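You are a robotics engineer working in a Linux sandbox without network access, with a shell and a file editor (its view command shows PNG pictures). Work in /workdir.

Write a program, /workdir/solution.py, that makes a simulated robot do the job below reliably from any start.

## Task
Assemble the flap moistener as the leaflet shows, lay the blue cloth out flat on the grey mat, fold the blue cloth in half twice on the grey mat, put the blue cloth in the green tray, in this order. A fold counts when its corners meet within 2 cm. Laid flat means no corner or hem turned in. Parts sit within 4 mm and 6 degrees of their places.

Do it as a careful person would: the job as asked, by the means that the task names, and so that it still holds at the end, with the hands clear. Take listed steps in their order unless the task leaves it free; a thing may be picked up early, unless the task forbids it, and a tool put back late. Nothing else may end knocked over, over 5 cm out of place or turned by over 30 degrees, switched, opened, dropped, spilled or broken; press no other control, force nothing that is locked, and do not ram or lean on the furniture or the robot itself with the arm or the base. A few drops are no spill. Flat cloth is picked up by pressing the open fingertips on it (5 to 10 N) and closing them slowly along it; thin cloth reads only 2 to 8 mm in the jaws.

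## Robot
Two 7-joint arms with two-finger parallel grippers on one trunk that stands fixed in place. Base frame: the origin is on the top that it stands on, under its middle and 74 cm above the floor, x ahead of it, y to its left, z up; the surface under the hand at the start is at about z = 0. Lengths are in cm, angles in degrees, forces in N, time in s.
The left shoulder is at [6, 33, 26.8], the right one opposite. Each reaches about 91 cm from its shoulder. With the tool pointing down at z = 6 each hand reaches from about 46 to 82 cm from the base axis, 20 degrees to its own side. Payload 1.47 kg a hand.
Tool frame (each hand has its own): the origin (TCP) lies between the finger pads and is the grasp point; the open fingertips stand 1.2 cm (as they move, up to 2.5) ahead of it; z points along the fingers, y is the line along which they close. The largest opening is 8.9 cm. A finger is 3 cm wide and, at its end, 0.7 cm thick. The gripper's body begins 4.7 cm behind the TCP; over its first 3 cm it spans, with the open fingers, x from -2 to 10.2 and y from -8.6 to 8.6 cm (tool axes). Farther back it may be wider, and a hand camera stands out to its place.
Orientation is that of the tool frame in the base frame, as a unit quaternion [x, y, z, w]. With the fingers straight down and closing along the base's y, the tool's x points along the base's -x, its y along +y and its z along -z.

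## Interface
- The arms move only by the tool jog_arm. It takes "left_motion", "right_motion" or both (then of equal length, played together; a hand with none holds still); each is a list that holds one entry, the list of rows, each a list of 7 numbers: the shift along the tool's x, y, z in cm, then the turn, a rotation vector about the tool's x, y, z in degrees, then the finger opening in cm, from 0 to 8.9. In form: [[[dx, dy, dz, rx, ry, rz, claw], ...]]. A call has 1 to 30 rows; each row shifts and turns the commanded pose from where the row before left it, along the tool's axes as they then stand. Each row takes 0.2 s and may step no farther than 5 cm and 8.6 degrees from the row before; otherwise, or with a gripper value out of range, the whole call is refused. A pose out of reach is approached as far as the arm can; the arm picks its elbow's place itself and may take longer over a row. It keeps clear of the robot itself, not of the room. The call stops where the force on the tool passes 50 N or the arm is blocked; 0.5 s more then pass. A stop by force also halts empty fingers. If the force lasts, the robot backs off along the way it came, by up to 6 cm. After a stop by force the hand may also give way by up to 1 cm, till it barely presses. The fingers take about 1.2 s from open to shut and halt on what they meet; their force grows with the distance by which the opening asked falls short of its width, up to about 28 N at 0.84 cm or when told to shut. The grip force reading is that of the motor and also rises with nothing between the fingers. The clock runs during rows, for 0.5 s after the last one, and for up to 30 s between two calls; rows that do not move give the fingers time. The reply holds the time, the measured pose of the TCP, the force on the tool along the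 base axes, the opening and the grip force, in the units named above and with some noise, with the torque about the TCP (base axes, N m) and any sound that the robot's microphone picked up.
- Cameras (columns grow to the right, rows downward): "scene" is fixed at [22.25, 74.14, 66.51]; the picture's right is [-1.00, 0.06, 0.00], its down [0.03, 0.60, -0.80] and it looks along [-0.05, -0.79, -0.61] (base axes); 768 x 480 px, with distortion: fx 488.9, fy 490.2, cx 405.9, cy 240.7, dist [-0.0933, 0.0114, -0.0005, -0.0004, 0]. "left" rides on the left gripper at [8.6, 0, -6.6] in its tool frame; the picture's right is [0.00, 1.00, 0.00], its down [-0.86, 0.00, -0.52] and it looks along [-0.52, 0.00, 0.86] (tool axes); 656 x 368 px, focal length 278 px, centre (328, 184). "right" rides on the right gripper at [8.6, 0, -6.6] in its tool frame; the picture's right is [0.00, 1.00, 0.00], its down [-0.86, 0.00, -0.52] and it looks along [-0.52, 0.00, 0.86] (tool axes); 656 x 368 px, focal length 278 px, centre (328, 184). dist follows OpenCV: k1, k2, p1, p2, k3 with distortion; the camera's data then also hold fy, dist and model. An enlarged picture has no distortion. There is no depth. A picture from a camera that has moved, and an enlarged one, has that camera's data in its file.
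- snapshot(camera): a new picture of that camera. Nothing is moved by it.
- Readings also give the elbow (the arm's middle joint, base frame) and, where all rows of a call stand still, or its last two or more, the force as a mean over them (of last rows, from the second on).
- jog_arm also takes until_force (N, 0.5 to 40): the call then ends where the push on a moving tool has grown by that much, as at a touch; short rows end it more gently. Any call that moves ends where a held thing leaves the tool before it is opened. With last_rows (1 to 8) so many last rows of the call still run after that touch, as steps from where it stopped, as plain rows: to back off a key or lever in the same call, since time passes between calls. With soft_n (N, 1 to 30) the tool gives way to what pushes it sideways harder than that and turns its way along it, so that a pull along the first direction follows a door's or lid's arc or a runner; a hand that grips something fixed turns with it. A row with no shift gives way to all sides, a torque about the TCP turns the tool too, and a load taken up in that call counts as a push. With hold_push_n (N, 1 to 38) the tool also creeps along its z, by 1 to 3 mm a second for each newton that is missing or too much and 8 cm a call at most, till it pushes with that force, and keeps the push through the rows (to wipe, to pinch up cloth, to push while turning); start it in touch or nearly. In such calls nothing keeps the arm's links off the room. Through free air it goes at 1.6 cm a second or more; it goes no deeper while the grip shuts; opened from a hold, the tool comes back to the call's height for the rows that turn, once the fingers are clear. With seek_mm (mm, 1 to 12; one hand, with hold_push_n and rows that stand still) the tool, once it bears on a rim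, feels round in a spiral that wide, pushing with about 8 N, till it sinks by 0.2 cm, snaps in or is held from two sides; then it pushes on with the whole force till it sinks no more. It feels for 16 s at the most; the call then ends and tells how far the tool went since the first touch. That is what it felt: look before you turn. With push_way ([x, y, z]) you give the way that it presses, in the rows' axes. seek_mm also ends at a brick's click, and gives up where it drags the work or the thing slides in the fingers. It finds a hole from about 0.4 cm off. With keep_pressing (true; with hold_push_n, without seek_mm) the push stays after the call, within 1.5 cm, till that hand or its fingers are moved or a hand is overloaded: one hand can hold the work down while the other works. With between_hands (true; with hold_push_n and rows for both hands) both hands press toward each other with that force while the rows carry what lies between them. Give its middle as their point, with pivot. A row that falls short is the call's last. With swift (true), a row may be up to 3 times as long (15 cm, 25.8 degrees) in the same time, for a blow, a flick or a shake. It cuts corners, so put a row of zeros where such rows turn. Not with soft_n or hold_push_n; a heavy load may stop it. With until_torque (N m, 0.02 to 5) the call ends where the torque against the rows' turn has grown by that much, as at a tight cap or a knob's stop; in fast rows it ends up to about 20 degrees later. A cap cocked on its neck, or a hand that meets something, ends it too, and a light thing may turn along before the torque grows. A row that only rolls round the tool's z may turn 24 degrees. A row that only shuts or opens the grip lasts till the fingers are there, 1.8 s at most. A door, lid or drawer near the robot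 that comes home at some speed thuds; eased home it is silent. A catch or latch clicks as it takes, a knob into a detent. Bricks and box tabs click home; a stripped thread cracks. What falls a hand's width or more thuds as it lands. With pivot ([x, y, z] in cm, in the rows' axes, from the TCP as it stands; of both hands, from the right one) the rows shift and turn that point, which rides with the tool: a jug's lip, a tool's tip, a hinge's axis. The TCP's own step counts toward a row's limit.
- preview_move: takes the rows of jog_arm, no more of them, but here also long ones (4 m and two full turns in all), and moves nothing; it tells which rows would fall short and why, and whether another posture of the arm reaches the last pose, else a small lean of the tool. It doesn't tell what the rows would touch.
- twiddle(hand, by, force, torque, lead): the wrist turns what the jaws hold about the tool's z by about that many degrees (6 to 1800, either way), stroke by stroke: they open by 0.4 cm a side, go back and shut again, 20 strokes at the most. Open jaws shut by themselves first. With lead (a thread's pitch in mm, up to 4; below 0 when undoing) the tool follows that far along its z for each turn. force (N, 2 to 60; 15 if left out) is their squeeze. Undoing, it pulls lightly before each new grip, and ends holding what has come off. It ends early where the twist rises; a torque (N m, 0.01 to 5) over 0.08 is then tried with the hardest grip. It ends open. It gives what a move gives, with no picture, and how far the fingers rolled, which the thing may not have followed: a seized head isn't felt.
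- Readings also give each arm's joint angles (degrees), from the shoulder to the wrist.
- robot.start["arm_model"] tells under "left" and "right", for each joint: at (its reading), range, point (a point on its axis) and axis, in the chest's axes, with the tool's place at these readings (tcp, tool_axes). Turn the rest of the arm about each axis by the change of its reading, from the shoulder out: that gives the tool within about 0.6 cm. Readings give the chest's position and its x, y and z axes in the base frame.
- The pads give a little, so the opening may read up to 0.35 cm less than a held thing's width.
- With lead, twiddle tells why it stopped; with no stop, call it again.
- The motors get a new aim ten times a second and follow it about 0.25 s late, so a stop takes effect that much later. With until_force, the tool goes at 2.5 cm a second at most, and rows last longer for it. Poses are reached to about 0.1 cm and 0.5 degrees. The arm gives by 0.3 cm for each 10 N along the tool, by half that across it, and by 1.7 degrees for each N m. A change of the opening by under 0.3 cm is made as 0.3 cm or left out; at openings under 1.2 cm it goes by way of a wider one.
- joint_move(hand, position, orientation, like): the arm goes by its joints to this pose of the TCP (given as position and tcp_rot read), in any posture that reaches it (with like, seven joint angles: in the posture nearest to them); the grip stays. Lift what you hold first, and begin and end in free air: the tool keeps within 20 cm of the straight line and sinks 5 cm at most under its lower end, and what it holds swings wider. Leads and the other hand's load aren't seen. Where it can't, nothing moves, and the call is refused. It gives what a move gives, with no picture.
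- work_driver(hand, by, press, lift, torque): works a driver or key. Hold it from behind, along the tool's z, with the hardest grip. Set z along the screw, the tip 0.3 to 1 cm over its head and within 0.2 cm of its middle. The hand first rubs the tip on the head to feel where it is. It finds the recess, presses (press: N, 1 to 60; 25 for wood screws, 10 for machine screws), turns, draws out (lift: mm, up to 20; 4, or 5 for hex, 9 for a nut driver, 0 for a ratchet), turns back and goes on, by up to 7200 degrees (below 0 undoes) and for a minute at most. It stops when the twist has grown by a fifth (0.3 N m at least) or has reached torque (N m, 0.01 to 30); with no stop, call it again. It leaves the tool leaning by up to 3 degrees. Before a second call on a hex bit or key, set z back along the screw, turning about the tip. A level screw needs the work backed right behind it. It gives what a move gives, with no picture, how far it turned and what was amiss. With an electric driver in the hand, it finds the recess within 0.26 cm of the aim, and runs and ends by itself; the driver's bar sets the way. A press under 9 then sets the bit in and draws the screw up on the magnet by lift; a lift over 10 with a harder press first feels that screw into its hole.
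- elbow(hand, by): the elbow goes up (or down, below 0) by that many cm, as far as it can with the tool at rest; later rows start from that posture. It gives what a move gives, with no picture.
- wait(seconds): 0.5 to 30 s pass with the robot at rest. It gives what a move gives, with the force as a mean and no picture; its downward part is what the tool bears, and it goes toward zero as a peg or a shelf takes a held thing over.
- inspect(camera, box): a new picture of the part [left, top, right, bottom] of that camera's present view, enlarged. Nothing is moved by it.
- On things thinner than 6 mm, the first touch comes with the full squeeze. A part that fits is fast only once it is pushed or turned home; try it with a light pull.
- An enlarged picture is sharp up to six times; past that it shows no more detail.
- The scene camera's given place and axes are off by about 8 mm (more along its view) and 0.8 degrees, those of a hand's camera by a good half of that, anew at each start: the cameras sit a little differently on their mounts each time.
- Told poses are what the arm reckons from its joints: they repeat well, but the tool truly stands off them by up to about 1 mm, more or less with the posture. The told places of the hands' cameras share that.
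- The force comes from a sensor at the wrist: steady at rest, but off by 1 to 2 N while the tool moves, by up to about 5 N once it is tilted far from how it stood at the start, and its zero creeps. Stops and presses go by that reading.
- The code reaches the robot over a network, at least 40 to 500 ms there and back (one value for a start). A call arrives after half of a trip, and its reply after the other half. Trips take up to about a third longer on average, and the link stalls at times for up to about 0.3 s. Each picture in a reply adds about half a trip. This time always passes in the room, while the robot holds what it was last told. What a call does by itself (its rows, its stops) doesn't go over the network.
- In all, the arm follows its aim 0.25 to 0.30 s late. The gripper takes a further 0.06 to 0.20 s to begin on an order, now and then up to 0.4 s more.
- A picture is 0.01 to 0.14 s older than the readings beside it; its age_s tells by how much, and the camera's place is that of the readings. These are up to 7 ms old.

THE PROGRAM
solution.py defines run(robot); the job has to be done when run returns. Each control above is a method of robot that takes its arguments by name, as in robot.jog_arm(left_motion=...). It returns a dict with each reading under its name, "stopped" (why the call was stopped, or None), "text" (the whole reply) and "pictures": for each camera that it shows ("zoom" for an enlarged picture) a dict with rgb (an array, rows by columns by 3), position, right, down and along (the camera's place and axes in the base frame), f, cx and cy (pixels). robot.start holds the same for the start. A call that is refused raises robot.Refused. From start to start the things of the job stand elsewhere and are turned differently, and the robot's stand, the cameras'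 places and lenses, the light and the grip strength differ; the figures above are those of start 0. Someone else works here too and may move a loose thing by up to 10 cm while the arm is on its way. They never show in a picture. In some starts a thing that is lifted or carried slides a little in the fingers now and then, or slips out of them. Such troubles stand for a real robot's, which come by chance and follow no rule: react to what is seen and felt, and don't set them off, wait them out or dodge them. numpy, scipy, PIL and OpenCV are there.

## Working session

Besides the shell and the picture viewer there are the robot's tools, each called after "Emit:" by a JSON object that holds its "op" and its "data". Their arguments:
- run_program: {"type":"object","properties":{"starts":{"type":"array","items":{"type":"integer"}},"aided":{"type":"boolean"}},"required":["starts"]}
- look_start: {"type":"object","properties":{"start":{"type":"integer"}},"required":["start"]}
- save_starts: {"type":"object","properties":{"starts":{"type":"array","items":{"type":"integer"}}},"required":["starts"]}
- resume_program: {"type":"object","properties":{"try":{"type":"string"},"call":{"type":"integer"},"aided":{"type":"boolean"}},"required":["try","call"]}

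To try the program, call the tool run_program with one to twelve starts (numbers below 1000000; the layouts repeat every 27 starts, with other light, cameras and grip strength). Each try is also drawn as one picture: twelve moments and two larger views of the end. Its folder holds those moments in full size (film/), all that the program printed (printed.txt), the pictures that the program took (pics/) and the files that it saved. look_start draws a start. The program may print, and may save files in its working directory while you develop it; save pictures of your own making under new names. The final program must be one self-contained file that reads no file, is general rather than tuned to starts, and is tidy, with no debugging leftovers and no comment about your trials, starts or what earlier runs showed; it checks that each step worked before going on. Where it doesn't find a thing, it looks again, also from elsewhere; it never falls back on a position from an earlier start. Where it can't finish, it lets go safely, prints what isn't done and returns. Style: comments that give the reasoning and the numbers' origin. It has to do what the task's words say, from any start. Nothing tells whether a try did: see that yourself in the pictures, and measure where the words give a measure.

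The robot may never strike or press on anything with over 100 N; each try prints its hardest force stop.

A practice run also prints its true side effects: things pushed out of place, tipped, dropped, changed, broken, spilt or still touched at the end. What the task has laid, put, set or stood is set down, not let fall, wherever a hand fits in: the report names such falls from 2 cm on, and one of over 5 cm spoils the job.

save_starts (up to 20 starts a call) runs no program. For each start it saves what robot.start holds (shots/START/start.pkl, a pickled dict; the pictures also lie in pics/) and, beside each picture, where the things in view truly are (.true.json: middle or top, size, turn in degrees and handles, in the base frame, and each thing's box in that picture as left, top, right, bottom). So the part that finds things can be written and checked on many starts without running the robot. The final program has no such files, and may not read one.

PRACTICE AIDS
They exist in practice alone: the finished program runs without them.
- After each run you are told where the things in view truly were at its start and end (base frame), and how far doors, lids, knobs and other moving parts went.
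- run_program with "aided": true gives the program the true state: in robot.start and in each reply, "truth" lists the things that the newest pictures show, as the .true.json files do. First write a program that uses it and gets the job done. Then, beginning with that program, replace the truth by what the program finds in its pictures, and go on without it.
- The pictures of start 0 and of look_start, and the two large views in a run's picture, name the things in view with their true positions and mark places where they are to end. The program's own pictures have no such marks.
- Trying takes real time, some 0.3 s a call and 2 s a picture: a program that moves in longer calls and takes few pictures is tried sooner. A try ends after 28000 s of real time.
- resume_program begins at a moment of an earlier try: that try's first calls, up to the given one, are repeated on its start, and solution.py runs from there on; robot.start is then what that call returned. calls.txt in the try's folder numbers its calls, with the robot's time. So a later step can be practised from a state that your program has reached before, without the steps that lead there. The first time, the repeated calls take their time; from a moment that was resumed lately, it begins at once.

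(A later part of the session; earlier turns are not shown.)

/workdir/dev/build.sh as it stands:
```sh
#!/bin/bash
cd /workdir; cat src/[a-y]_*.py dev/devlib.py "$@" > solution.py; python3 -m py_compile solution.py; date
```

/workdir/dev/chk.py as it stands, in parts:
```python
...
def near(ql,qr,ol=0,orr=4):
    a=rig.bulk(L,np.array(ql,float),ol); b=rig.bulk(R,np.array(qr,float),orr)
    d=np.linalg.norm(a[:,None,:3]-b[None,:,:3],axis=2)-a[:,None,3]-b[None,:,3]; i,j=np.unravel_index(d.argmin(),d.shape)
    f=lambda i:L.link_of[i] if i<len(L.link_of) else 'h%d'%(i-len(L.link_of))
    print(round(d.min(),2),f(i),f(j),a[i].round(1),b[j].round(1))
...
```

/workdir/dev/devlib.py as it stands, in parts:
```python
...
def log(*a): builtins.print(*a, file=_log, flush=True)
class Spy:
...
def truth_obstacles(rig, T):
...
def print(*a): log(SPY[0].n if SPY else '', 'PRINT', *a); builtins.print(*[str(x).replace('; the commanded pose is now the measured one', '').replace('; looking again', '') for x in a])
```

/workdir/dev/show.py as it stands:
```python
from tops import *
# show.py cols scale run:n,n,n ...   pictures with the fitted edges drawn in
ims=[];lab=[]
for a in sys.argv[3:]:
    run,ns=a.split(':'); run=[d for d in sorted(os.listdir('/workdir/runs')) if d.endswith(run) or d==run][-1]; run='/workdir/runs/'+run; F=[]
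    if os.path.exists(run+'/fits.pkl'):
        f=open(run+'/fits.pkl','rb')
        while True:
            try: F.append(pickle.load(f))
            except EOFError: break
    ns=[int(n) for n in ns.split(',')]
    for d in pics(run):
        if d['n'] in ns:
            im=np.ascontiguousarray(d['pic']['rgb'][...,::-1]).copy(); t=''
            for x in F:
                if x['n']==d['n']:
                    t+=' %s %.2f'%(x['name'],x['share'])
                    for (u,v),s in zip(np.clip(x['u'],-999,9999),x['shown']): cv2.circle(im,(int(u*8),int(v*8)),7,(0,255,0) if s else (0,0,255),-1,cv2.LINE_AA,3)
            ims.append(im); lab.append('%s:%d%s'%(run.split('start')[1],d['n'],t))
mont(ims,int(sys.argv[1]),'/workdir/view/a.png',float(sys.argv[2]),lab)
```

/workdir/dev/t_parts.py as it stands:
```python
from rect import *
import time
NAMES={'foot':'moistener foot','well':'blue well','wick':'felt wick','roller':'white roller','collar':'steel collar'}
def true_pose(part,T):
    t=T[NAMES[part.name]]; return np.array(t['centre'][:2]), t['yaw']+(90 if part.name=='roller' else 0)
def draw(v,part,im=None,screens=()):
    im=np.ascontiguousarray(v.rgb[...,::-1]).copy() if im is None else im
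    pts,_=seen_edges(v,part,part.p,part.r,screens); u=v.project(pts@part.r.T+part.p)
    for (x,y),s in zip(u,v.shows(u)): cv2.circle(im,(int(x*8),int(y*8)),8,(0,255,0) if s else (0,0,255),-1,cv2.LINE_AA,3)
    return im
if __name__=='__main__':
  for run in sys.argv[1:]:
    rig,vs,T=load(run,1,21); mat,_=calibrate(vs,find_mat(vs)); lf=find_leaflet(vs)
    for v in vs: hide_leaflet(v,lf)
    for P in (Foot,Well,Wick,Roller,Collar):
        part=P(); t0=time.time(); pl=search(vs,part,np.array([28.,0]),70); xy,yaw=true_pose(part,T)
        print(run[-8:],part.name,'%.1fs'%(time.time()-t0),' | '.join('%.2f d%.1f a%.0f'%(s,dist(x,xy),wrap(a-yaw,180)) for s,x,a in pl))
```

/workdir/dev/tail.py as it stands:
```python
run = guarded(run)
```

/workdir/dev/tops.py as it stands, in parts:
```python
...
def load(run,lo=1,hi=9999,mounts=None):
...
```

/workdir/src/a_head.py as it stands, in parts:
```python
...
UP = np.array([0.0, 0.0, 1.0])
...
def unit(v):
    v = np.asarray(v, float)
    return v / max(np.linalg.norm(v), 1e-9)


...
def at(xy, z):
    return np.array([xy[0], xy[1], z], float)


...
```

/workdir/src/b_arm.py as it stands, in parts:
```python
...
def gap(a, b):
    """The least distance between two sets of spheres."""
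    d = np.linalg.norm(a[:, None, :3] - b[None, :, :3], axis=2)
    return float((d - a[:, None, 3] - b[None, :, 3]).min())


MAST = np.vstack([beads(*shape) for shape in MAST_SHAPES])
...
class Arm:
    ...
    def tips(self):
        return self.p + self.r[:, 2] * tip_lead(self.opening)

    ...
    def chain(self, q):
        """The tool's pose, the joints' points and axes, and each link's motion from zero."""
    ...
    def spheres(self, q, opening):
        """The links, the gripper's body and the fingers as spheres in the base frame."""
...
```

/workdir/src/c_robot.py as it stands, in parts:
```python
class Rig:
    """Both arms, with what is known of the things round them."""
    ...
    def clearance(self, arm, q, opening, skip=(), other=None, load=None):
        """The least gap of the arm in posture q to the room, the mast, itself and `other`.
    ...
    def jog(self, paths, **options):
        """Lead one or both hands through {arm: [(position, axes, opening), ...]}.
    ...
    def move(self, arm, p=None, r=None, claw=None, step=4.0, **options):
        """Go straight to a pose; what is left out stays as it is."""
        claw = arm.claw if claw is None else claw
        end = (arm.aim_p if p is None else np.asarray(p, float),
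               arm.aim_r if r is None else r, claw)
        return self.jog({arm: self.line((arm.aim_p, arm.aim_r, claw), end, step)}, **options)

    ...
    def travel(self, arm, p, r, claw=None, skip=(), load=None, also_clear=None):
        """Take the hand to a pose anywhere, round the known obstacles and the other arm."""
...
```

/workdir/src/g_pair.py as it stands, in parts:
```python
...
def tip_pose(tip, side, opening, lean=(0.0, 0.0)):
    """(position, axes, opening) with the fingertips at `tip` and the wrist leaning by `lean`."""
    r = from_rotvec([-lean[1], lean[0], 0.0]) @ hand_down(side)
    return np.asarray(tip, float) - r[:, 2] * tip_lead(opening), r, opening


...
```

View /workdir/view/a.png

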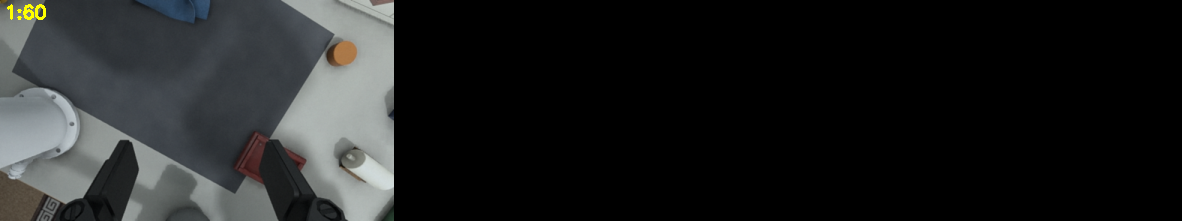

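```bash
cd /workdir/dev; cat > mkstate.py <<'E'
# mkstate.py RUN : embed what a resumed run needs (arm model, mounts, mat, obstacles) in dev/state.py
import sys,os,pickle,base64,json,glob,numpy as np
run='/workdir/runs/'+sys.argv[1]; s=int(run.split('start')[1])
st=pickle.load(open(f'/workdir/shots/{s if s<29 else s%27}/start.pkl','rb'))
extra={k:st[k] for k in ('arm_model','chest position')}
extra['pictures']={h:dict(f=st['pictures'][h]['f'],rgb=np.zeros((368,656,0),np.uint8)) for h in('left','right')}
T={}
for f in glob.glob(f'/workdir/shots/{s if s<29 else s%27}/**/*.true.json',recursive=True):
    d=json.load(open(f)); d=d if isinstance(d,list) else d.get('things',d)
    for x in d: T.setdefault(x['name'],{}).update(x)
room=pickle.load(open(run+'/room.pkl','rb')) if os.path.exists(run+'/room.pkl') else None
d=dict(extra=extra,mounts=pickle.load(open(run+'/mounts.pkl','rb')),mat=pickle.load(open(run+'/mat.pkl','rb'))[0],T=T,room=room)
open('state.py','w').write('import base64\nSTATE = pickle.loads(base64.b64decode(%r))\n'%base64.b64encode(pickle.dumps(d))+'''
def resumed(robot):
    robot = Spy(robot); now = robot.wait(seconds=0.5)
    robot.start = {**now, **STATE['extra']}; rig = Rig(robot)
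    for h, a in rig.arms.items(): a.mount[:] = STATE['mounts'][h]; a.claw = 0 if a.opening < 1.2 else min(a.opening, 8.9)
    pickle.dump(STATE['mounts'], open('mounts.pkl', 'wb')); pickle.dump((STATE['mat'], ''), open('mat.pkl', 'wb'))
    if STATE['room']:
        for n, (c, d) in STATE['room'].items(): o = globals()[c].__new__(globals()[c]); o.__dict__.update(d); rig.obstacles[n] = o
    else: truth_obstacles(rig, STATE['T'])
    pickle.dump({n: (type(o).__name__, o.__dict__) for n, o in rig.obstacles.items()}, open('room.pkl', 'wb'))
    return robot, rig, STATE['mat']
''')
E
python3 mkstate.py 020_start5; cat > exp14.py <<'E'
def corners(robot, arm):
    robot.snapshot(camera=arm.name); t = robot.T['blue cloth']; return np.array(t['own_corners'])
def tipzoom(robot, arm, tag):
    robot.inspect(camera=arm.name, box=[228, 135, 428, 247]); t = robot.T['blue cloth']; log(robot.n, 'ZOOM', tag, arm.opening, np.array(t['own_corners']).ravel(), t['top_z'])
def lowpose(xy, z, side, o, lean=(0, 0)): return tip_pose(at(xy, z), side, o, lean)
def stroke(rig, robot, arm, c, d, side, z, o=0.0, a=3.6, b=-0.6):
    rig.move(arm, *lowpose(c + d * a, 3, side, o)); tipzoom(robot, arm, 'before')
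    rig.move(arm, *lowpose(c + d * a, z, side, o), step=1)
    rig.move(arm, *lowpose(c + d * b, z, side, o), step=0.6); log('force', arm.force, arm.tips())
    rig.move(arm, *lowpose(c + d * a, 3, side, o)[:2]) if 0 else rig.move(arm, arm.aim_p + 3 * UP)
    rig.move(arm, *lowpose(c + d * a, 3, side, o)); tipzoom(robot, arm, 'after %.2f' % z)
def pin(rig, robot, arm, c, d, side, o, depth):
    p, r, _ = lowpose(c + d * (depth - o / 2), 0, side, o)
    rig.move(arm, p + 1.5 * UP, r, o); rig.move(arm, p - 0.8 * UP, step=0.3, until_force=3); log('touch', arm.tips())
    start = arm.aim_p
    rig.jog({arm: [(start + at(d, 0) * o / 2 * s, arm.aim_r, o * (1 - s)) for s in (0, 0, 0.2, 0.4, 0.6, 0.8, 1, 1)]}, hold_push_n=7)
    tipzoom(robot, arm, 'pinched %s %s' % (o, depth))
def run(robot):
    robot, rig, mat = resumed(robot); L, R = rig.arms['left'], rig.arms['right']
    oc = corners(robot, L); log(oc.ravel())
    c, d = np.array([42.4, 33.4]), unit([-1, -1])
    side = -45
    rig.travel(L, *lowpose(c + d * 3.6, 6, side, 0))
    stroke(rig, robot, L, c, d, side, 0.45)
    stroke(rig, robot, L, c, d, side, 0.25)
    for o, depth in ((3.0, 3.3), (3.4, 4.2), (4.4, 4.0)):
        c = corners(robot, L)[2, :2]
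        pin(rig, robot, L, c, d, side, o, depth)
        rig.move(L, *lowpose(c + d * (depth + 1), 4, side, 0)); tipzoom(robot, L, 'lifted')
        rig.move(L, *lowpose(c + d * depth, 0.5, side, 0), step=1)
        rig.jog({L: [(lowpose(c + d * (depth - 1.5 * s), 0.4, side, 3 * s)) for s in (0.33, 0.66, 1, 1, 1)]}); tipzoom(robot, L, 'opened')
        rig.move(L, *lowpose(c + d * (-0.6 - 1.5), 0.35, side, 3), step=0.6)
        rig.move(L, L.aim_p + 3 * UP); rig.move(L, *lowpose(c + d * 3.6, 3, side, 3)); tipzoom(robot, L, 'swept')
E
./build.sh dev/state.py dev/exp14.py dev/tail.py
```

```text
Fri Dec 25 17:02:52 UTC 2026
```

Emit:
{"op": "resume_program", "data": {"try": "020_start5", "call": 65, "aided": true}}

```text
start 5: the program ran to its end; ended at 241 s after 59 calls; force stops 0; side effects: none; picture: runs/022_start5/film.png
truly, at the start (base frame, cm): moistener foot middle [26.2, -7.3, 0.8], turned -179.0 degrees; blue well middle [2.9, -14.0, 2.6], turned 49.0 degrees; felt wick middle [38.6, -19.2, 0.9], turned -36.0 degrees; white roller middle [18.2, -21.0, 2.2], turned 0.0 degrees; steel collar middle [40.1, -7.5, 0.6], turned -83.0 degrees; blue cloth middle [28.6, 22.8, 2.3], its own corners [[25.7, 25.3, 0.1], [28.1, 12.7, 0.9], [26.0, 23.3, 5.3], [24.8, 31.8, 0.1]], 22% lying open; grey mat top [28.3, 19.0, 0.0], turned -90.0 degrees; green tray top [28.0, -43.8, 0.4], turned -89.0 degrees; moistener leaflet middle [58.1, -16.3, 13.3], turned -89.0 degrees; roller chock middle [18.3, -21.0, 0.6], turned -91.0 degrees; green tray middle [28.0, -43.8, 1.1], turned -89.0 degrees
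truly, at the end (base frame, cm): moistener foot middle [26.2, -7.3, 0.8], turned -179.0 degrees; blue well middle [2.9, -14.0, 2.6], turned 49.0 degrees; felt wick middle [38.6, -19.2, 0.9], turned -36.0 degrees; white roller middle [18.2, -21.0, 2.2], turned 0.0 degrees; steel collar middle [40.1, -7.5, 0.6], turned -83.0 degrees; blue cloth middle [41.2, 31.0, 0.1], its own corners [[27.2, 16.8, 0.1], [55.6, 16.8, 0.5], [54.7, 44.7, 1.2], [28.2, 44.0, 1.4]], 100% lying open; grey mat top [28.3, 19.0, 0.0], turned -90.0 degrees; green tray top [28.0, -43.8, 0.4], turned -89.0 degrees; folded yellow t-shirt middle [30.6, 53.8, 3.0], turned -89.0 degrees; folded yellow t-shirt middle [30.1, 54.2, 1.0], turned -91.0 degrees; yellow t-shirt middle [28.8, 54.4, 5.2], its own corners (two of the hem, then the upper outer ends) [[38.5, 57.5, 4.9], [38.2, 51.0, 5.5], [31.6, 48.8, 5.0], [31.0, 60.0, 5.0]], the middle of its top edge [38.7, 54.5, 4.7], 28% lying open; moistener leaflet middle [58.1, -16.3, 13.3], turned -89.0 degrees; green tray middle [28.0, -43.8, 1.1], turned -89.0 degrees
```

```bash
cd /workdir/dev; cut -c1-200 ../runs/022_start5/log.txt; python3 show.py 4 0.45 022_start5:$(grep ZOOM ../runs/022_start5/log.txt | cut -d' ' -f1 | paste -sd,)
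```

```text
[14.3  5.2  0.1 42.7  5.   0.4 41.4 32.2  1.3 15.5 32.3  1.4]
5 ZOOM before 0.0 [14.3  5.2  0.1 42.7  5.   0.4 41.4 32.2  1.3 15.5 32.3  1.4] 1.4
force [ 0.3  0.1 -0.1] [42.75 33.69  0.44]
10 ZOOM after 0.45 0.0 [14.3  5.2  0.1 42.7  5.   0.4 41.7 32.4  1.2 15.5 32.3  1.4] 1.4
12 ZOOM before 0.0 [14.3  5.2  0.1 42.7  5.   0.4 41.7 32.4  1.2 15.5 32.3  1.4] 1.4
force [ 0.1 -0.6  0.4] [42.66 33.63  0.26]
17 ZOOM after 0.25 0.0 [16.   7.   0.1 44.4  6.5  0.5 44.2 34.7  1.1 17.3 34.1  1.4] 1.4
touch [42.88 33.23  0.25]
22 ZOOM pinched 3.0 3.3 0.0 [16.3  7.3  0.1 44.7  6.8  0.5 42.3 32.6  0.1 17.7 34.4  1.4] 1.4
24 ZOOM lifted 0.0 [16.3  7.3  0.1 44.7  6.8  0.5 44.  34.1  0.9 17.7 34.4  1.4] 1.4
27 ZOOM opened 3.07 [17.2  8.3  0.1 45.6  7.7  0.5 45.9 36.1  0.4 18.8 35.5  1.4] 1.4
31 ZOOM swept 2.96 [20.  11.1  0.1 48.5 10.5  0.5 48.6 38.6  1.  21.6 38.3  1.4] 1.4
touch [46.65 36.81  0.26]
36 ZOOM pinched 3.4 4.2 0.19 [20.1 11.3  0.1 48.5 10.4  0.5 46.4 36.3  0.1 21.9 38.5  1.4] 1.4
38 ZOOM lifted 0.16 [20.2 11.4  0.1 48.6 10.5  0.5 46.3 36.5  3.4 22.1 38.6  1.4] 3.9
41 ZOOM opened 3.04 [20.3 11.4  0.1 48.8 10.8  0.5 48.8 39.3  0.1 22.  38.6  1.4] 1.4
45 ZOOM swept 3.01 [24.2 14.3  0.1 52.6 14.1  0.5 52.4 42.6  0.7 25.3 41.5  1.4] 1.4
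touch [50.93 41.29  0.21]
50 ZOOM pinched 4.4 4.0 0.19 [24.3 14.5  0.1 52.7 14.1  0.5 49.7 39.6  0.5 25.7 41.7  1.4] 1.4
52 ZOOM lifted 0.19 [24.3 14.5  0.1 52.7 14.1  0.5 48.7 38.8  3.8 25.7 41.7  1.4] 3.8
55 ZOOM opened 3.01 [24.3 14.5  0.1 52.7 14.1  0.5 51.  40.9  1.4 25.7 41.7  1.4] 1.4
59 ZOOM swept 2.96 [27.2 16.8  0.1 55.6 16.8  0.5 54.7 44.7  1.2 28.2 44.   1.4] 1.4
```

View /workdir/view/a.png

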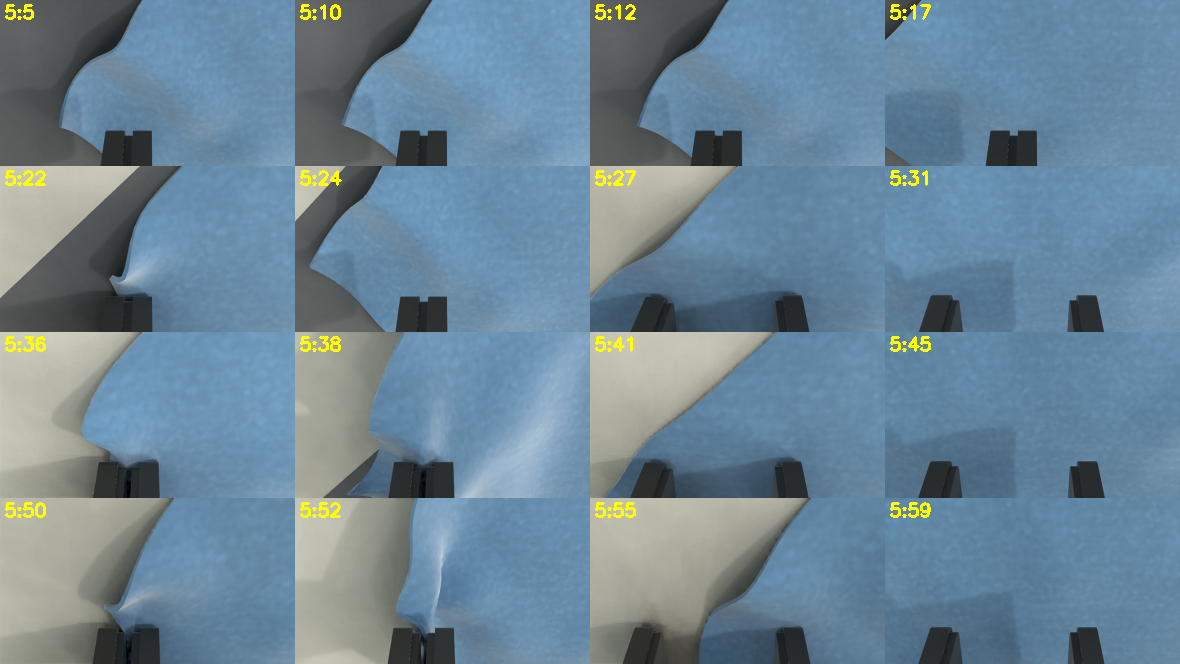

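```bash
cd /workdir
cd dev; cat chk.py t_plan.py | cut -c1-250; cat t_feas.py | head -20 | cut -c1-250; grep -n "^7[4-9]\|^80" ../runs/020_start25/spy.txt | cut -c1-260; sed -n '57,61p' ../runs/020_start11/spy.txt | cut -c1-330;  sed -n '39,40p' ../runs/020_start1/spy.txt | cut -c1-330
```

```text
from tops import *
st=pickle.load(open('../shots/1/start.pkl','rb'))
class Rb: start=st
rig=Rig(Rb); L,R=rig.arms['left'],rig.arms['right']
def near(ql,qr,ol=0,orr=4):
    a=rig.bulk(L,np.array(ql,float),ol); b=rig.bulk(R,np.array(qr,float),orr)
    d=np.linalg.norm(a[:,None,:3]-b[None,:,:3],axis=2)-a[:,None,3]-b[None,:,3]; i,j=np.unravel_index(d.argmin(),d.shape)
    f=lambda i:L.link_of[i] if i<len(L.link_of) else 'h%d'%(i-len(L.link_of))
    print(round(d.min(),2),f(i),f(j),a[i].round(1),b[j].round(1))
if __name__=='__main__':
    near([31,-14,3,170,-17,45,161],[34,-4,21,109,24,64,115])
    near([27,-16,1,172,-23,44,156],[35,-1,23,107,21,59,122])
    near([35,-17,-16,172,-35,44,-24],[38,7,22,123,24,34,116])
    print(rig.clearance(L,np.array([13,-75,-5,147,4,116,104.]),0), L.limits)
# offline: can the cloth steps be planned in every layout?
from t_feas import *
import time
np.set_printoptions(precision=1,suppress=True)
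MATS={3:8,12:8,18:8}
def mat_of(s,T):
    if 'grey mat' in T: m=T['grey mat']; return np.array([*m['top'][:2],m['yaw']])
    if s in MATS: return np.array([13.6,-9,-45])
    return np.array([28.3,{0:9,4:14,7:14,16:14,17:14,19:14,21:14}[s],-90])
class Stop(Exception): pass
def square(c,yaw,a=CLOTH_SIDE,b=CLOTH_SIDE): return Outline(placed(np.array([[-a,-b,0],[a,-b,0],[a,b,0],[-a,b,0]])/2,(*c,yaw))[:,:2])
for s in map(int,sys.argv[1:]):
    rig,T=start_rig(s); mat=mat_of(s,T); n=way(mat[2]+90); n=n*np.sign(n@(np.array(T['moistener leaflet']['centre'][:2])-mat[:2])); rig.obstacles['wall']=Wall(mat[:2]+48.5*n,n)
    for k in ('blue well','felt wick','white roller','steel collar','grey mat'): rig.obstacles.pop(k,None)
    f=T['moistener foot']; rig.obstacles['moistener foot']=Box(f['centre'],f['yaw'],11.2,8,7.2)
    job=Folder(rig,mat,mat,[]); t0=time.time(); k=np.array(T['blue cloth']['own_corners'])[:,:2]; out=str(s)
    g=Grip(k[1],unit(k[3]-k[1]),CORNER_PINCH); r=[job.trailing(a,g) for a in job.arms]; out+=' trail %.1f %.1f (%.0fs)'%(r[0][0],r[1][0],time.time()-t0); t0=time.time()
    i=int(r[1][0]>r[0][0]); A,B=job.arms[i],job.arms[1-i]
    if r[i][1]:
        p,R,_=r[i][1][-1][A]; tip=r[i][2]; g=Grip(tip,unit(p[:2]-tip),CORNER_PINCH); held=Spot(p,10,side_of(R))
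        b=max((job.best_bed({A:(p[:2],held.side),B:(g.xy,sd)},33,[{A:held,B:x} for x in g.spots(sd)]) for sd in g.sides),key=lambda x:x[0])
        out+=' chord %.1f %s %s (%.0fs)'%(b[0],b[2] and b[2][0][1],b[2] and b[2][0][2],time.time()-t0); t0=time.time()
        if not b[2]: print(out,A.name,p,tip); continue
        bed=b[2][0]; w,l=way(bed[2]),way(bed[2]+90); o=Outline(np.array([bed[1]+10*w+19*l,bed[1]+10*w-19*l,bed[1]-10*w]))
        got=[]
        def fake(grips,h,d,o): pass
        job.pinch=fake; job.lead=lambda *a:None; job.release=lambda:None; rig.make_way=lambda *a:None; rig.travel=lambda *a,**k:None
        job.hang_and_lay=lambda up,how:got.append(how)
        ok=[job.spread_hem(o,a,b) for _,a,b in o.hems()]; out+=' hem %s'%ok
        if got:
            bed=got[0][0]; o=square(bed[1],bed[2]); out+=' bed c%.1f %s %d run%d over %.1f (%.0fs)'%(bed[0],bed[1],bed[2]%360,got[0][3],job.overhang(o.quad()),time.time()-t0); t0=time.time()
            a,b=min(((a,b) for _,a,b in o.hems()),key=lambda ab:(ab[0].xy+ab[1].xy)@way(bed[2])); out+=' again %s'%job.spread_hem(o,a,b)
            try:
                a=job.fold_once(o); o=square(bed[1]+a*7,heading(a),14.2); out+=' f1'
                b=job.fold_again(o,a); o=square(bed[1]+a*7+b*7,heading(a),14.2,14.2); out+=' f2'
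                t=rig.obstacles.pop('green tray',None) or Box(T['green tray']['top'],T['green tray']['yaw'],21,21,2.2); job.planner.known.clear(); job.to_tray(o,(a,b),t); out+=' tray'
            except Trouble as e: out+=' '+str(e)
    print(out,'(%.0fs)'%(time.time()-t0),flush=True)
from t_parts import *
import json,glob
exec(open('devlib.py').read().split('def truth_obstacles')[1].join(['def truth_obstacles','']).split('def cam_pose')[0])
def start_rig(s):
    rb=type('R',(),{})(); rb.start=pickle.load(open(f'../shots/{s}/start.pkl','rb')); rig=Rig(rb); T={}
    for f in glob.glob(f'../shots/{s}/pics/*.true.json'):
        for t in json.load(open(f))['things']: T.setdefault(t['name'],{}).update(t)
    truth_obstacles(rig,T); rig.obstacles.pop('roller chock',None)
    if 'moistener leaflet' in T:
        t=T['moistener leaflet']; rig.obstacles['moistener leaflet']=Board(t['centre'],t['yaw'],42,19.3,26.5)
    return rig,T
if __name__=='__main__':
  for s in range(27):
    rig,T=start_rig(s); out=[]
    if 'moistener foot' not in T: print(s,'no foot'); continue
    fxy,fyaw=true_pose(Foot(),T)
    for P,w,tz,seat in ((Well,5.6,2,1),(Wick,4,.85,1.45),(Roller,3.8,2.0,4.3),(Collar,5.7,.45,5.4)):
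        part=P()
        if NAMES[part.name] not in T: out.append(part.name+' ?'); continue
        xy,yaw=true_pose(part,T); res=[]
74:74 387 173.5 jog_arm {} L16 p[27.95, 11.63, 32.05] f[0.6, -0.1, 0.4] o0.35 q[42, -33, 1, 132, 0, 81, -1] R16 p[42.38, -3.28, 32.27] f[0.1, -0.3, -0.1] o0.2 q[0, -2, 38, 103, 1, 78, 83]
75:75 395 176.0 jog_arm {'until_force': 2.5} L21 p[26.02, 13.57, 32.08] f[1.3, -0.8, 0.2] o0.35 q[42, -39, 1, 135, 0, 83, -1] R21 p[44.19, -5.13, 32.29] f[-1.1, 0.7, -0.2] o0.2 q[-1, -1, 36, 102, 1, 78, 80] stopped in row 9 (left hand): the force on the tool c
76:76 416 181.8 jog_arm {} L25 p[1.72, -11.53, 2.81] f[0.8, 0.5, 1.6] o0.35 q[73, 25, 26, 121, -25, 50, 27] R25 p[20.94, -29.94, 2.94] f[0.3, 1.8, 9.2] o0.24 q[4, -18, -15, 174, 16, 47, -22]
77:77 425 184.7 jog_arm {} L1 p[1.72, -11.57, 2.92] f[1.2, -0.7, 2.6] o3.17 q[73, 24, 26, 121, -25, 50, 27] R1 p[20.9, -30.06, 3.12] f[-0.9, 0.3, 1.9] o3.23 q[3, -18, -15, 174, 16, 48, -23]
78:78 430 186.2 jog_arm {} L4 p[1.62, -11.45, 12.01] f[0.4, 0.3, 0.3] o3.17 q[70, 13, 30, 119, -17, 61, 20] R4 p[20.73, -29.89, 12.05] f[-0.7, -0.3, 0.0] o3.19 q[0, -41, -11, 169, 9, 73, -12]
79:79 432 189.2 jog_arm {} R10 p[44.77, -43.34, 36.08] f[-0.1, -0.5, -0.3] o3.23 q[-5, -15, -7, 110, -2, 84, 1]
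80:80 438 192.0 jog_arm {} L15 p[6.42, -10.7, 13.98] f[0.3, 0.2, -0.2] o3.17 q[66, 9, 28, 120, -15, 63, 18] left hand out of reach, approached as far as the arm can: row 2 (row 2: the arm would meet the other arm; short by 2.5 cm and 3.0 degrees)
57 311 160.6 jog_arm {'hold_push_n': 7} R8 p[34.16, 13.36, 2.6] f[0.4, -0.6, 6.2] o0.19 q[65, 30, -6, 111, 6, 38, 3]
58 321 164.5 jog_arm {} L12 p[17.94, -5.94, 32.22] f[-0.1, -0.3, -0.5] o0.27 q[16, -22, 46, 115, 16, 80, 58] R12 p[38.48, -5.92, 32.15] f[-0.2, 0.4, 0.0] o0.15 q[65, -11, -22, 113, -5, 78, 44]
59 326 166.6 jog_arm {'until_force': 2.5} L21 p[16.04, -5.88, 32.16] f[0.6, -0.3, -0.3] o0.27 q[17, -24, 47, 116, 18, 80, 59] R21 p[40.47, -5.9, 32.13] f[-0.9, 1.0, -0.2] o0.15 q[64, -8, -23, 110, -3, 77, 41] stopped in row 7 (right hand): the force on the tool changed by as much as was asked; the commanded pose now lies on the 
60 329 167.8 jog_arm {'until_force': 2.5} L16 p[15.74, -5.9, 32.18] f[1.0, -0.3, -0.5] o0.27 q[18, -24, 47, 116, 18, 80, 59] R16 p[40.71, -5.88, 32.16] f[-1.5, 0.7, 0.0] o0.15 q[64, -8, -23, 109, -3, 78, 41] stopped in row 3 (left hand): the force on the tool changed by as much as was asked; the commanded pose now lies on the ro
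61 332 169.0 jog_arm {'until_force': 2.5} L16 p[15.58, -5.92, 32.19] f[1.1, -0.4, -0.5] o0.27 q[18, -24, 47, 116, 18, 80, 59] R16 p[40.93, -5.89, 32.15] f[-1.6, 0.8, -0.1] o0.15 q[63, -8, -23, 109, -3, 78, 40] stopped in row 3 (left hand): the force on the tool changed by as much as was asked; the commanded pose now lies on the 
39 239 95.8 jog_arm {'hold_push_n': 7} R8 p[34.34, 20.45, 2.6] f[0.0, -0.9, 6.8] o0.12 q[69, 40, -9, 94, 8, 45, 63]
40 253 99.7 jog_arm {} L12 p[52.17, 10.77, 27.52] f[0.0, 0.0, -0.5] o0.24 q[28, 18, -16, 87, 27, 91, 53] R12 p[41.26, 0.12, 28.03] f[0.0, 0.2, 0.1] o0.03 q[49, 1, -6, 106, 0, 72, -1]
```

```bash
cd /workdir/dev; cat > chk5.py <<'E'
from chk import *
near([66,9,28,120,-15,63,18],[-5,-15,-7,110,-2,84,1],8.9,3.2)
near([70,13,30,119,-17,61,20],[-5,-15,-7,110,-2,84,1],3.2,3.2)
near([73,24,26,121,-25,50,27],[3,-18,-15,174,16,48,-23],3.2,3.2)
q=np.array([66,9,28,120,-15,63,18.]); l,b,f=L.spheres(q,8.9); print(gap(np.vstack([l[L.link_of>=2],b,f]),MAST), L.chain(q)[:2], rig.clearance(L,q,8.9))
a=np.vstack([l,b,f]); d=np.linalg.norm(a[:,None,:3]-MAST[None,:,:3],axis=2)-a[:,None,3]-MAST[None,:,3]; i,j=np.unravel_index(d.argmin(),d.shape); print(a[i],MAST[j],i,len(l))
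for q in ([-14,-30,-1,178,14,57,18],[0,-36,33,177,19,63,50],[27,-15,50,165,27,27,7],[1,-51,26,171,15,84,48],[-14,-25,-1,178,15,52,17]): print(q, round(rig.clearance(L,np.array(q,float),3.2),1))
for q in ([3,-18,-15,174,16,48,-23],[0,-41,-11,169,9,73,-12]): print(q, round(rig.clearance(R,np.array(q,float),3.2),1))
E
python3 chk5.py; grep -h "out of reach" ../runs/0{17,18,19,20}_*/spy.txt | sed 's/.*\(row [0-9]*: [^;]*\);.*/\1/; s/row [0-9]*: //' | sort | uniq -c; grep "meet the other" ../runs/0{17,18,19,20}_*/spy.txt | cut -c1-170
```

```text
-0.02 h13 2 [  6.8 -20.7  20.2   2.2] [  6.5 -26.5  27.    6.8]
1.38 6 2 [ -2.  -15.7  37.1   4.2] [  3.9 -26.3  36.7   6.6]
1.75 6 2 [ -2.  -16.1  28.2   4.2] [  4.6 -26.6  30.2   6.6]
5.60028135632051 (array([  7.04939654, -11.35169314,  14.64056048]), array([[ 0.11340308, -0.97883201,  0.17037498],
       [-0.98326434, -0.08595708,  0.16063195],
       [-0.14258676, -0.1857398 , -0.97219841]])) 4.60028135632051
[ 2.32312251 -7.63186063 40.17316155  4.2       ] [-7.2962963   0.         38.44444444  2.6       ] 46 54
[-14, -30, -1, 178, 14, 57, 18] 2.8
[0, -36, 33, 177, 19, 63, 50] 1.3
[27, -15, 50, 165, 27, 27, 7] 2.7
[1, -51, 26, 171, 15, 84, 48] 1.0
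[-14, -25, -1, 178, 15, 52, 17] 2.8
[3, -18, -15, 174, 16, 48, -23] 4.2
[0, -41, -11, 169, 9, 73, -12] 5.7
      5 joint 2, 4 at its end (1 is at the shoulder)
     40 the arm would meet the other arm
      8 the arm would meet the robot's body
../runs/019_start0/spy.txt:25 111 60.8 jog_arm {} L19 p[19.55, -32.54, 24.59] f[-0.8, 0.2, 0.0] o7.2 q[75, 45, 6, 48, -5, 86, 13] left hand out of reach, approached as fa
../runs/019_start0/spy.txt:33 134 82.8 jog_arm {} L15 p[20.29, -33.15, 23.98] f[0.1, 0.1, 0.2] o7.2 q[79, 47, -3, 45, 4, 86, 3] left hand out of reach, approached as far 
../runs/019_start0/spy.txt:50 183 131.3 jog_arm {} L16 p[20.49, -30.66, 28.59] f[0.4, 0.3, -0.1] o8.88 q[78, 21, -8, 86, 27, 57, -61] left hand out of reach, approached a
../runs/019_start0/spy.txt:54 194 142.4 jog_arm {} L18 p[19.25, -32.63, 23.78] f[0.5, 0.2, 0.3] o7.2 q[82, 44, -13, 51, 17, 84, -20] left hand out of reach, approached as
../runs/019_start0/spy.txt:71 247 191.6 jog_arm {} L16 p[20.2, -30.8, 29.19] f[-0.1, 0.2, 0.0] o8.88 q[55, 22, 20, 86, 13, 55, -53] left hand out of reach, approached as 
../runs/019_start0/spy.txt:75 256 204.0 jog_arm {} L18 p[19.79, -32.76, 23.68] f[0.2, 0.1, 0.2] o7.2 q[73, 45, 6, 49, 0, 84, -5] left hand out of reach, approached as far
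../runs/019_start0/spy.txt:91 299 249.6 jog_arm {} L16 p[20.32, -30.9, 28.92] f[-0.6, 0.1, -0.1] o8.88 q[71, 21, 0, 85, 22, 56, -58] left hand out of reach, approached as
../runs/019_start0/spy.txt:95 309 260.4 jog_arm {} L18 p[19.41, -32.69, 23.82] f[-0.3, 0.4, 0.1] o7.2 q[79, 45, -6, 50, 11, 84, -15] left hand out of reach, approached as
../runs/019_start0/spy.txt:111 351 304.8 jog_arm {} L16 p[20.31, -30.8, 29.02] f[-0.5, 0.7, 0.2] o8.88 q[81, 21, -12, 85, 28, 57, -61] left hand out of reach, approached 
../runs/019_start0/spy.txt:115 360 316.7 jog_arm {} L18 p[19.19, -32.52, 23.79] f[-0.1, 0.4, -0.4] o7.2 q[85, 45, -19, 52, 21, 85, -23] left hand out of reach, approached
../runs/019_start0/spy.txt:132 396 369.4 jog_arm {} L16 p[20.32, -30.69, 29.15] f[-0.3, 0.7, 0.5] o8.88 q[55, 22, 20, 86, 13, 55, -52] left hand out of reach, approached 
../runs/019_start0/spy.txt:136 403 380.3 jog_arm {} L18 p[19.75, -32.75, 23.73] f[-0.4, 0.6, 0.2] o7.2 q[73, 44, 6, 50, 0, 83, -5] left hand out of reach, approached as f
../runs/019_start0/spy.txt:152 440 427.5 jog_arm {} L16 p[20.3, -30.71, 28.77] f[-0.2, 0.6, -0.2] o8.88 q[70, 21, 1, 85, 23, 57, -58] left hand out of reach, approached a
../runs/019_start13/spy.txt:59 184 121.2 jog_arm {} L2 p[11.22, -7.23, 8.09] f[0.4, -0.3, -2.2] o5.6 q[70, 23, 16, 112, -11, 75, -3] left hand out of reach, approached as
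../runs/019_start13/spy.txt:92 254 183.2 jog_arm {} L6 p[6.94, -19.14, 33.29] f[0.7, -0.4, 0.4] o5.56 q[89, 5, -3, 93, 5, 77, 115] left hand out of reach, approached as f
../runs/019_start13/spy.txt:97 270 197.9 jog_arm {} L14 p[7.92, -17.32, 23.09] f[0.2, -0.8, 0.9] o8.84 q[117, -7, -32, 131, 19, 35, -50] left hand out of reach, approache
../runs/019_start13/spy.txt:98 272 200.7 jog_arm {} L10 p[6.57, -16.92, 22.1] f[0.0, -0.2, 0.5] o8.84 q[107, -9, -17, 137, -5, 24, 3] left hand out of reach, approached a
../runs/019_start13/spy.txt:99 276 204.7 jog_arm {} L16 p[8.92, -18.35, 22.96] f[0.4, -0.5, 0.6] o8.84 q[109, 3, -32, 117, 33, 56, -90] left hand out of reach, approached
../runs/019_start13/spy.txt:104 291 223.0 jog_arm {} L23 p[6.55, -19.56, 36.66] f[0.5, -0.9, -2.4] o5.56 q[79, 8, 8, 84, 4, 85, 117] left hand out of reach, approached as
../runs/019_start13/spy.txt:109 304 237.5 jog_arm {} L15 p[8.1, -17.26, 24.15] f[-0.2, -0.5, 0.8] o8.84 q[82, -7, 0, 130, 25, 37, -54] left hand out of reach, approached 
../runs/019_start13/spy.txt:110 306 240.5 jog_arm {} L11 p[6.69, -16.77, 23.63] f[-0.1, -0.3, 0.9] o8.84 q[79, -10, 9, 137, 4, 27, -4] left hand out of reach, approached 
../runs/019_start13/spy.txt:111 309 244.2 jog_arm {} L15 p[8.95, -18.11, 24.35] f[0.5, -0.3, 0.6] o8.84 q[79, 1, -2, 116, 30, 57, -88] left hand out of reach, approached 
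../runs/019_start13/spy.txt:116 323 262.0 jog_arm {} L23 p[6.62, -19.51, 37.47] f[0.8, -1.2, -0.9] o5.56 q[63, 9, 26, 83, 1, 85, 119] left hand out of reach, approached a
../runs/019_start13/spy.txt:121 338 279.0 jog_arm {} L19 p[8.01, -17.17, 29.67] f[0.0, -0.6, 0.7] o8.84 q[63, -11, 17, 124, 26, 47, -53] left hand out of reach, approache
../runs/019_start13/spy.txt:123 342 284.4 jog_arm {} L8 p[6.73, -16.8, 19.31] f[0.0, -0.4, 0.7] o8.84 q[61, -6, 27, 140, 9, 19, -7] left hand out of reach, approached as 
../runs/019_start13/spy.txt:128 361 307.1 jog_arm {} L25 p[6.73, -19.47, 36.02] f[1.4, -1.1, -0.2] o5.56 q[63, 8, 26, 86, 1, 83, 119] left hand out of reach, approached a
../runs/019_start13/spy.txt:133 372 322.9 jog_arm {} L19 p[8.1, -17.12, 29.74] f[0.2, -0.3, 0.7] o8.84 q[63, -11, 17, 124, 26, 48, -53] left hand out of reach, approached
../runs/019_start13/spy.txt:135 375 328.1 jog_arm {} L8 p[6.73, -16.77, 19.33] f[0.2, -0.4, 0.6] o8.84 q[61, -6, 28, 140, 9, 19, -7] left hand out of reach, approached as
../runs/019_start13/spy.txt:140 393 351.3 jog_arm {} L25 p[6.74, -19.49, 36.12] f[1.1, -0.5, -1.5] o5.56 q[63, 8, 26, 86, 1, 83, 119] left hand out of reach, approached a
../runs/019_start13/spy.txt:145 403 367.4 jog_arm {} L19 p[8.04, -17.17, 29.65] f[0.1, -0.7, 0.7] o8.84 q[67, -10, 14, 124, 25, 47, -52] left hand out of reach, approache
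../runs/019_start13/spy.txt:147 407 372.8 jog_arm {} L8 p[6.83, -16.79, 19.11] f[0.3, 0.1, 0.8] o8.84 q[61, -6, 28, 140, 8, 19, -7] left hand out of reach, approached as 
../runs/019_start13/spy.txt:152 427 396.0 jog_arm {} L25 p[6.75, -19.36, 35.85] f[1.2, -0.9, -0.3] o5.56 q[62, 7, 26, 87, 1, 82, 118] left hand out of reach, approached a
../runs/019_start13/spy.txt:157 438 413.4 jog_arm {} L19 p[8.01, -17.14, 29.38] f[0.0, -0.6, 0.8] o8.84 q[63, -10, 17, 124, 26, 47, -53] left hand out of reach, approache
../runs/019_start13/spy.txt:159 442 419.0 jog_arm {} L8 p[6.75, -16.74, 18.93] f[0.1, -0.8, 1.0] o8.84 q[62, -6, 27, 140, 9, 19, -8] left hand out of reach, approached as
../runs/019_start13/spy.txt:164 461 442.9 jog_arm {} L25 p[6.59, -19.39, 35.78] f[1.5, -1.3, -1.5] o5.56 q[62, 7, 26, 87, 1, 82, 118] left hand out of reach, approached a
../runs/019_start13/spy.txt:169 472 458.8 jog_arm {} L19 p[8.05, -17.17, 29.39] f[0.0, -0.7, 0.3] o8.84 q[63, -10, 17, 124, 26, 47, -53] left hand out of reach, approache
../runs/019_start13/spy.txt:171 475 463.7 jog_arm {} L8 p[6.78, -16.79, 18.91] f[-0.1, -0.9, 0.3] o8.84 q[62, -6, 27, 140, 8, 19, -7] left hand out of reach, approached a
../runs/020_start14/spy.txt:96 570 243.1 jog_arm {} R15 p[5.83, 12.73, 18.1] f[0.7, 0.9, 0.0] o8.83 q[66, 0, 24, 124, 0, 55, 45] right hand out of reach, approached as fa
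../runs/020_start25/spy.txt:80 438 192.0 jog_arm {} L15 p[6.42, -10.7, 13.98] f[0.3, 0.2, -0.2] o3.17 q[66, 9, 28, 120, -15, 63, 18] left hand out of reach, approached as
../runs/020_start25/spy.txt:81 443 195.0 jog_arm {} L13 p[6.4, -10.72, 13.98] f[0.3, 0.2, -0.1] o3.17 q[66, 9, 28, 120, -15, 63, 18] left hand out of reach, approached as
```

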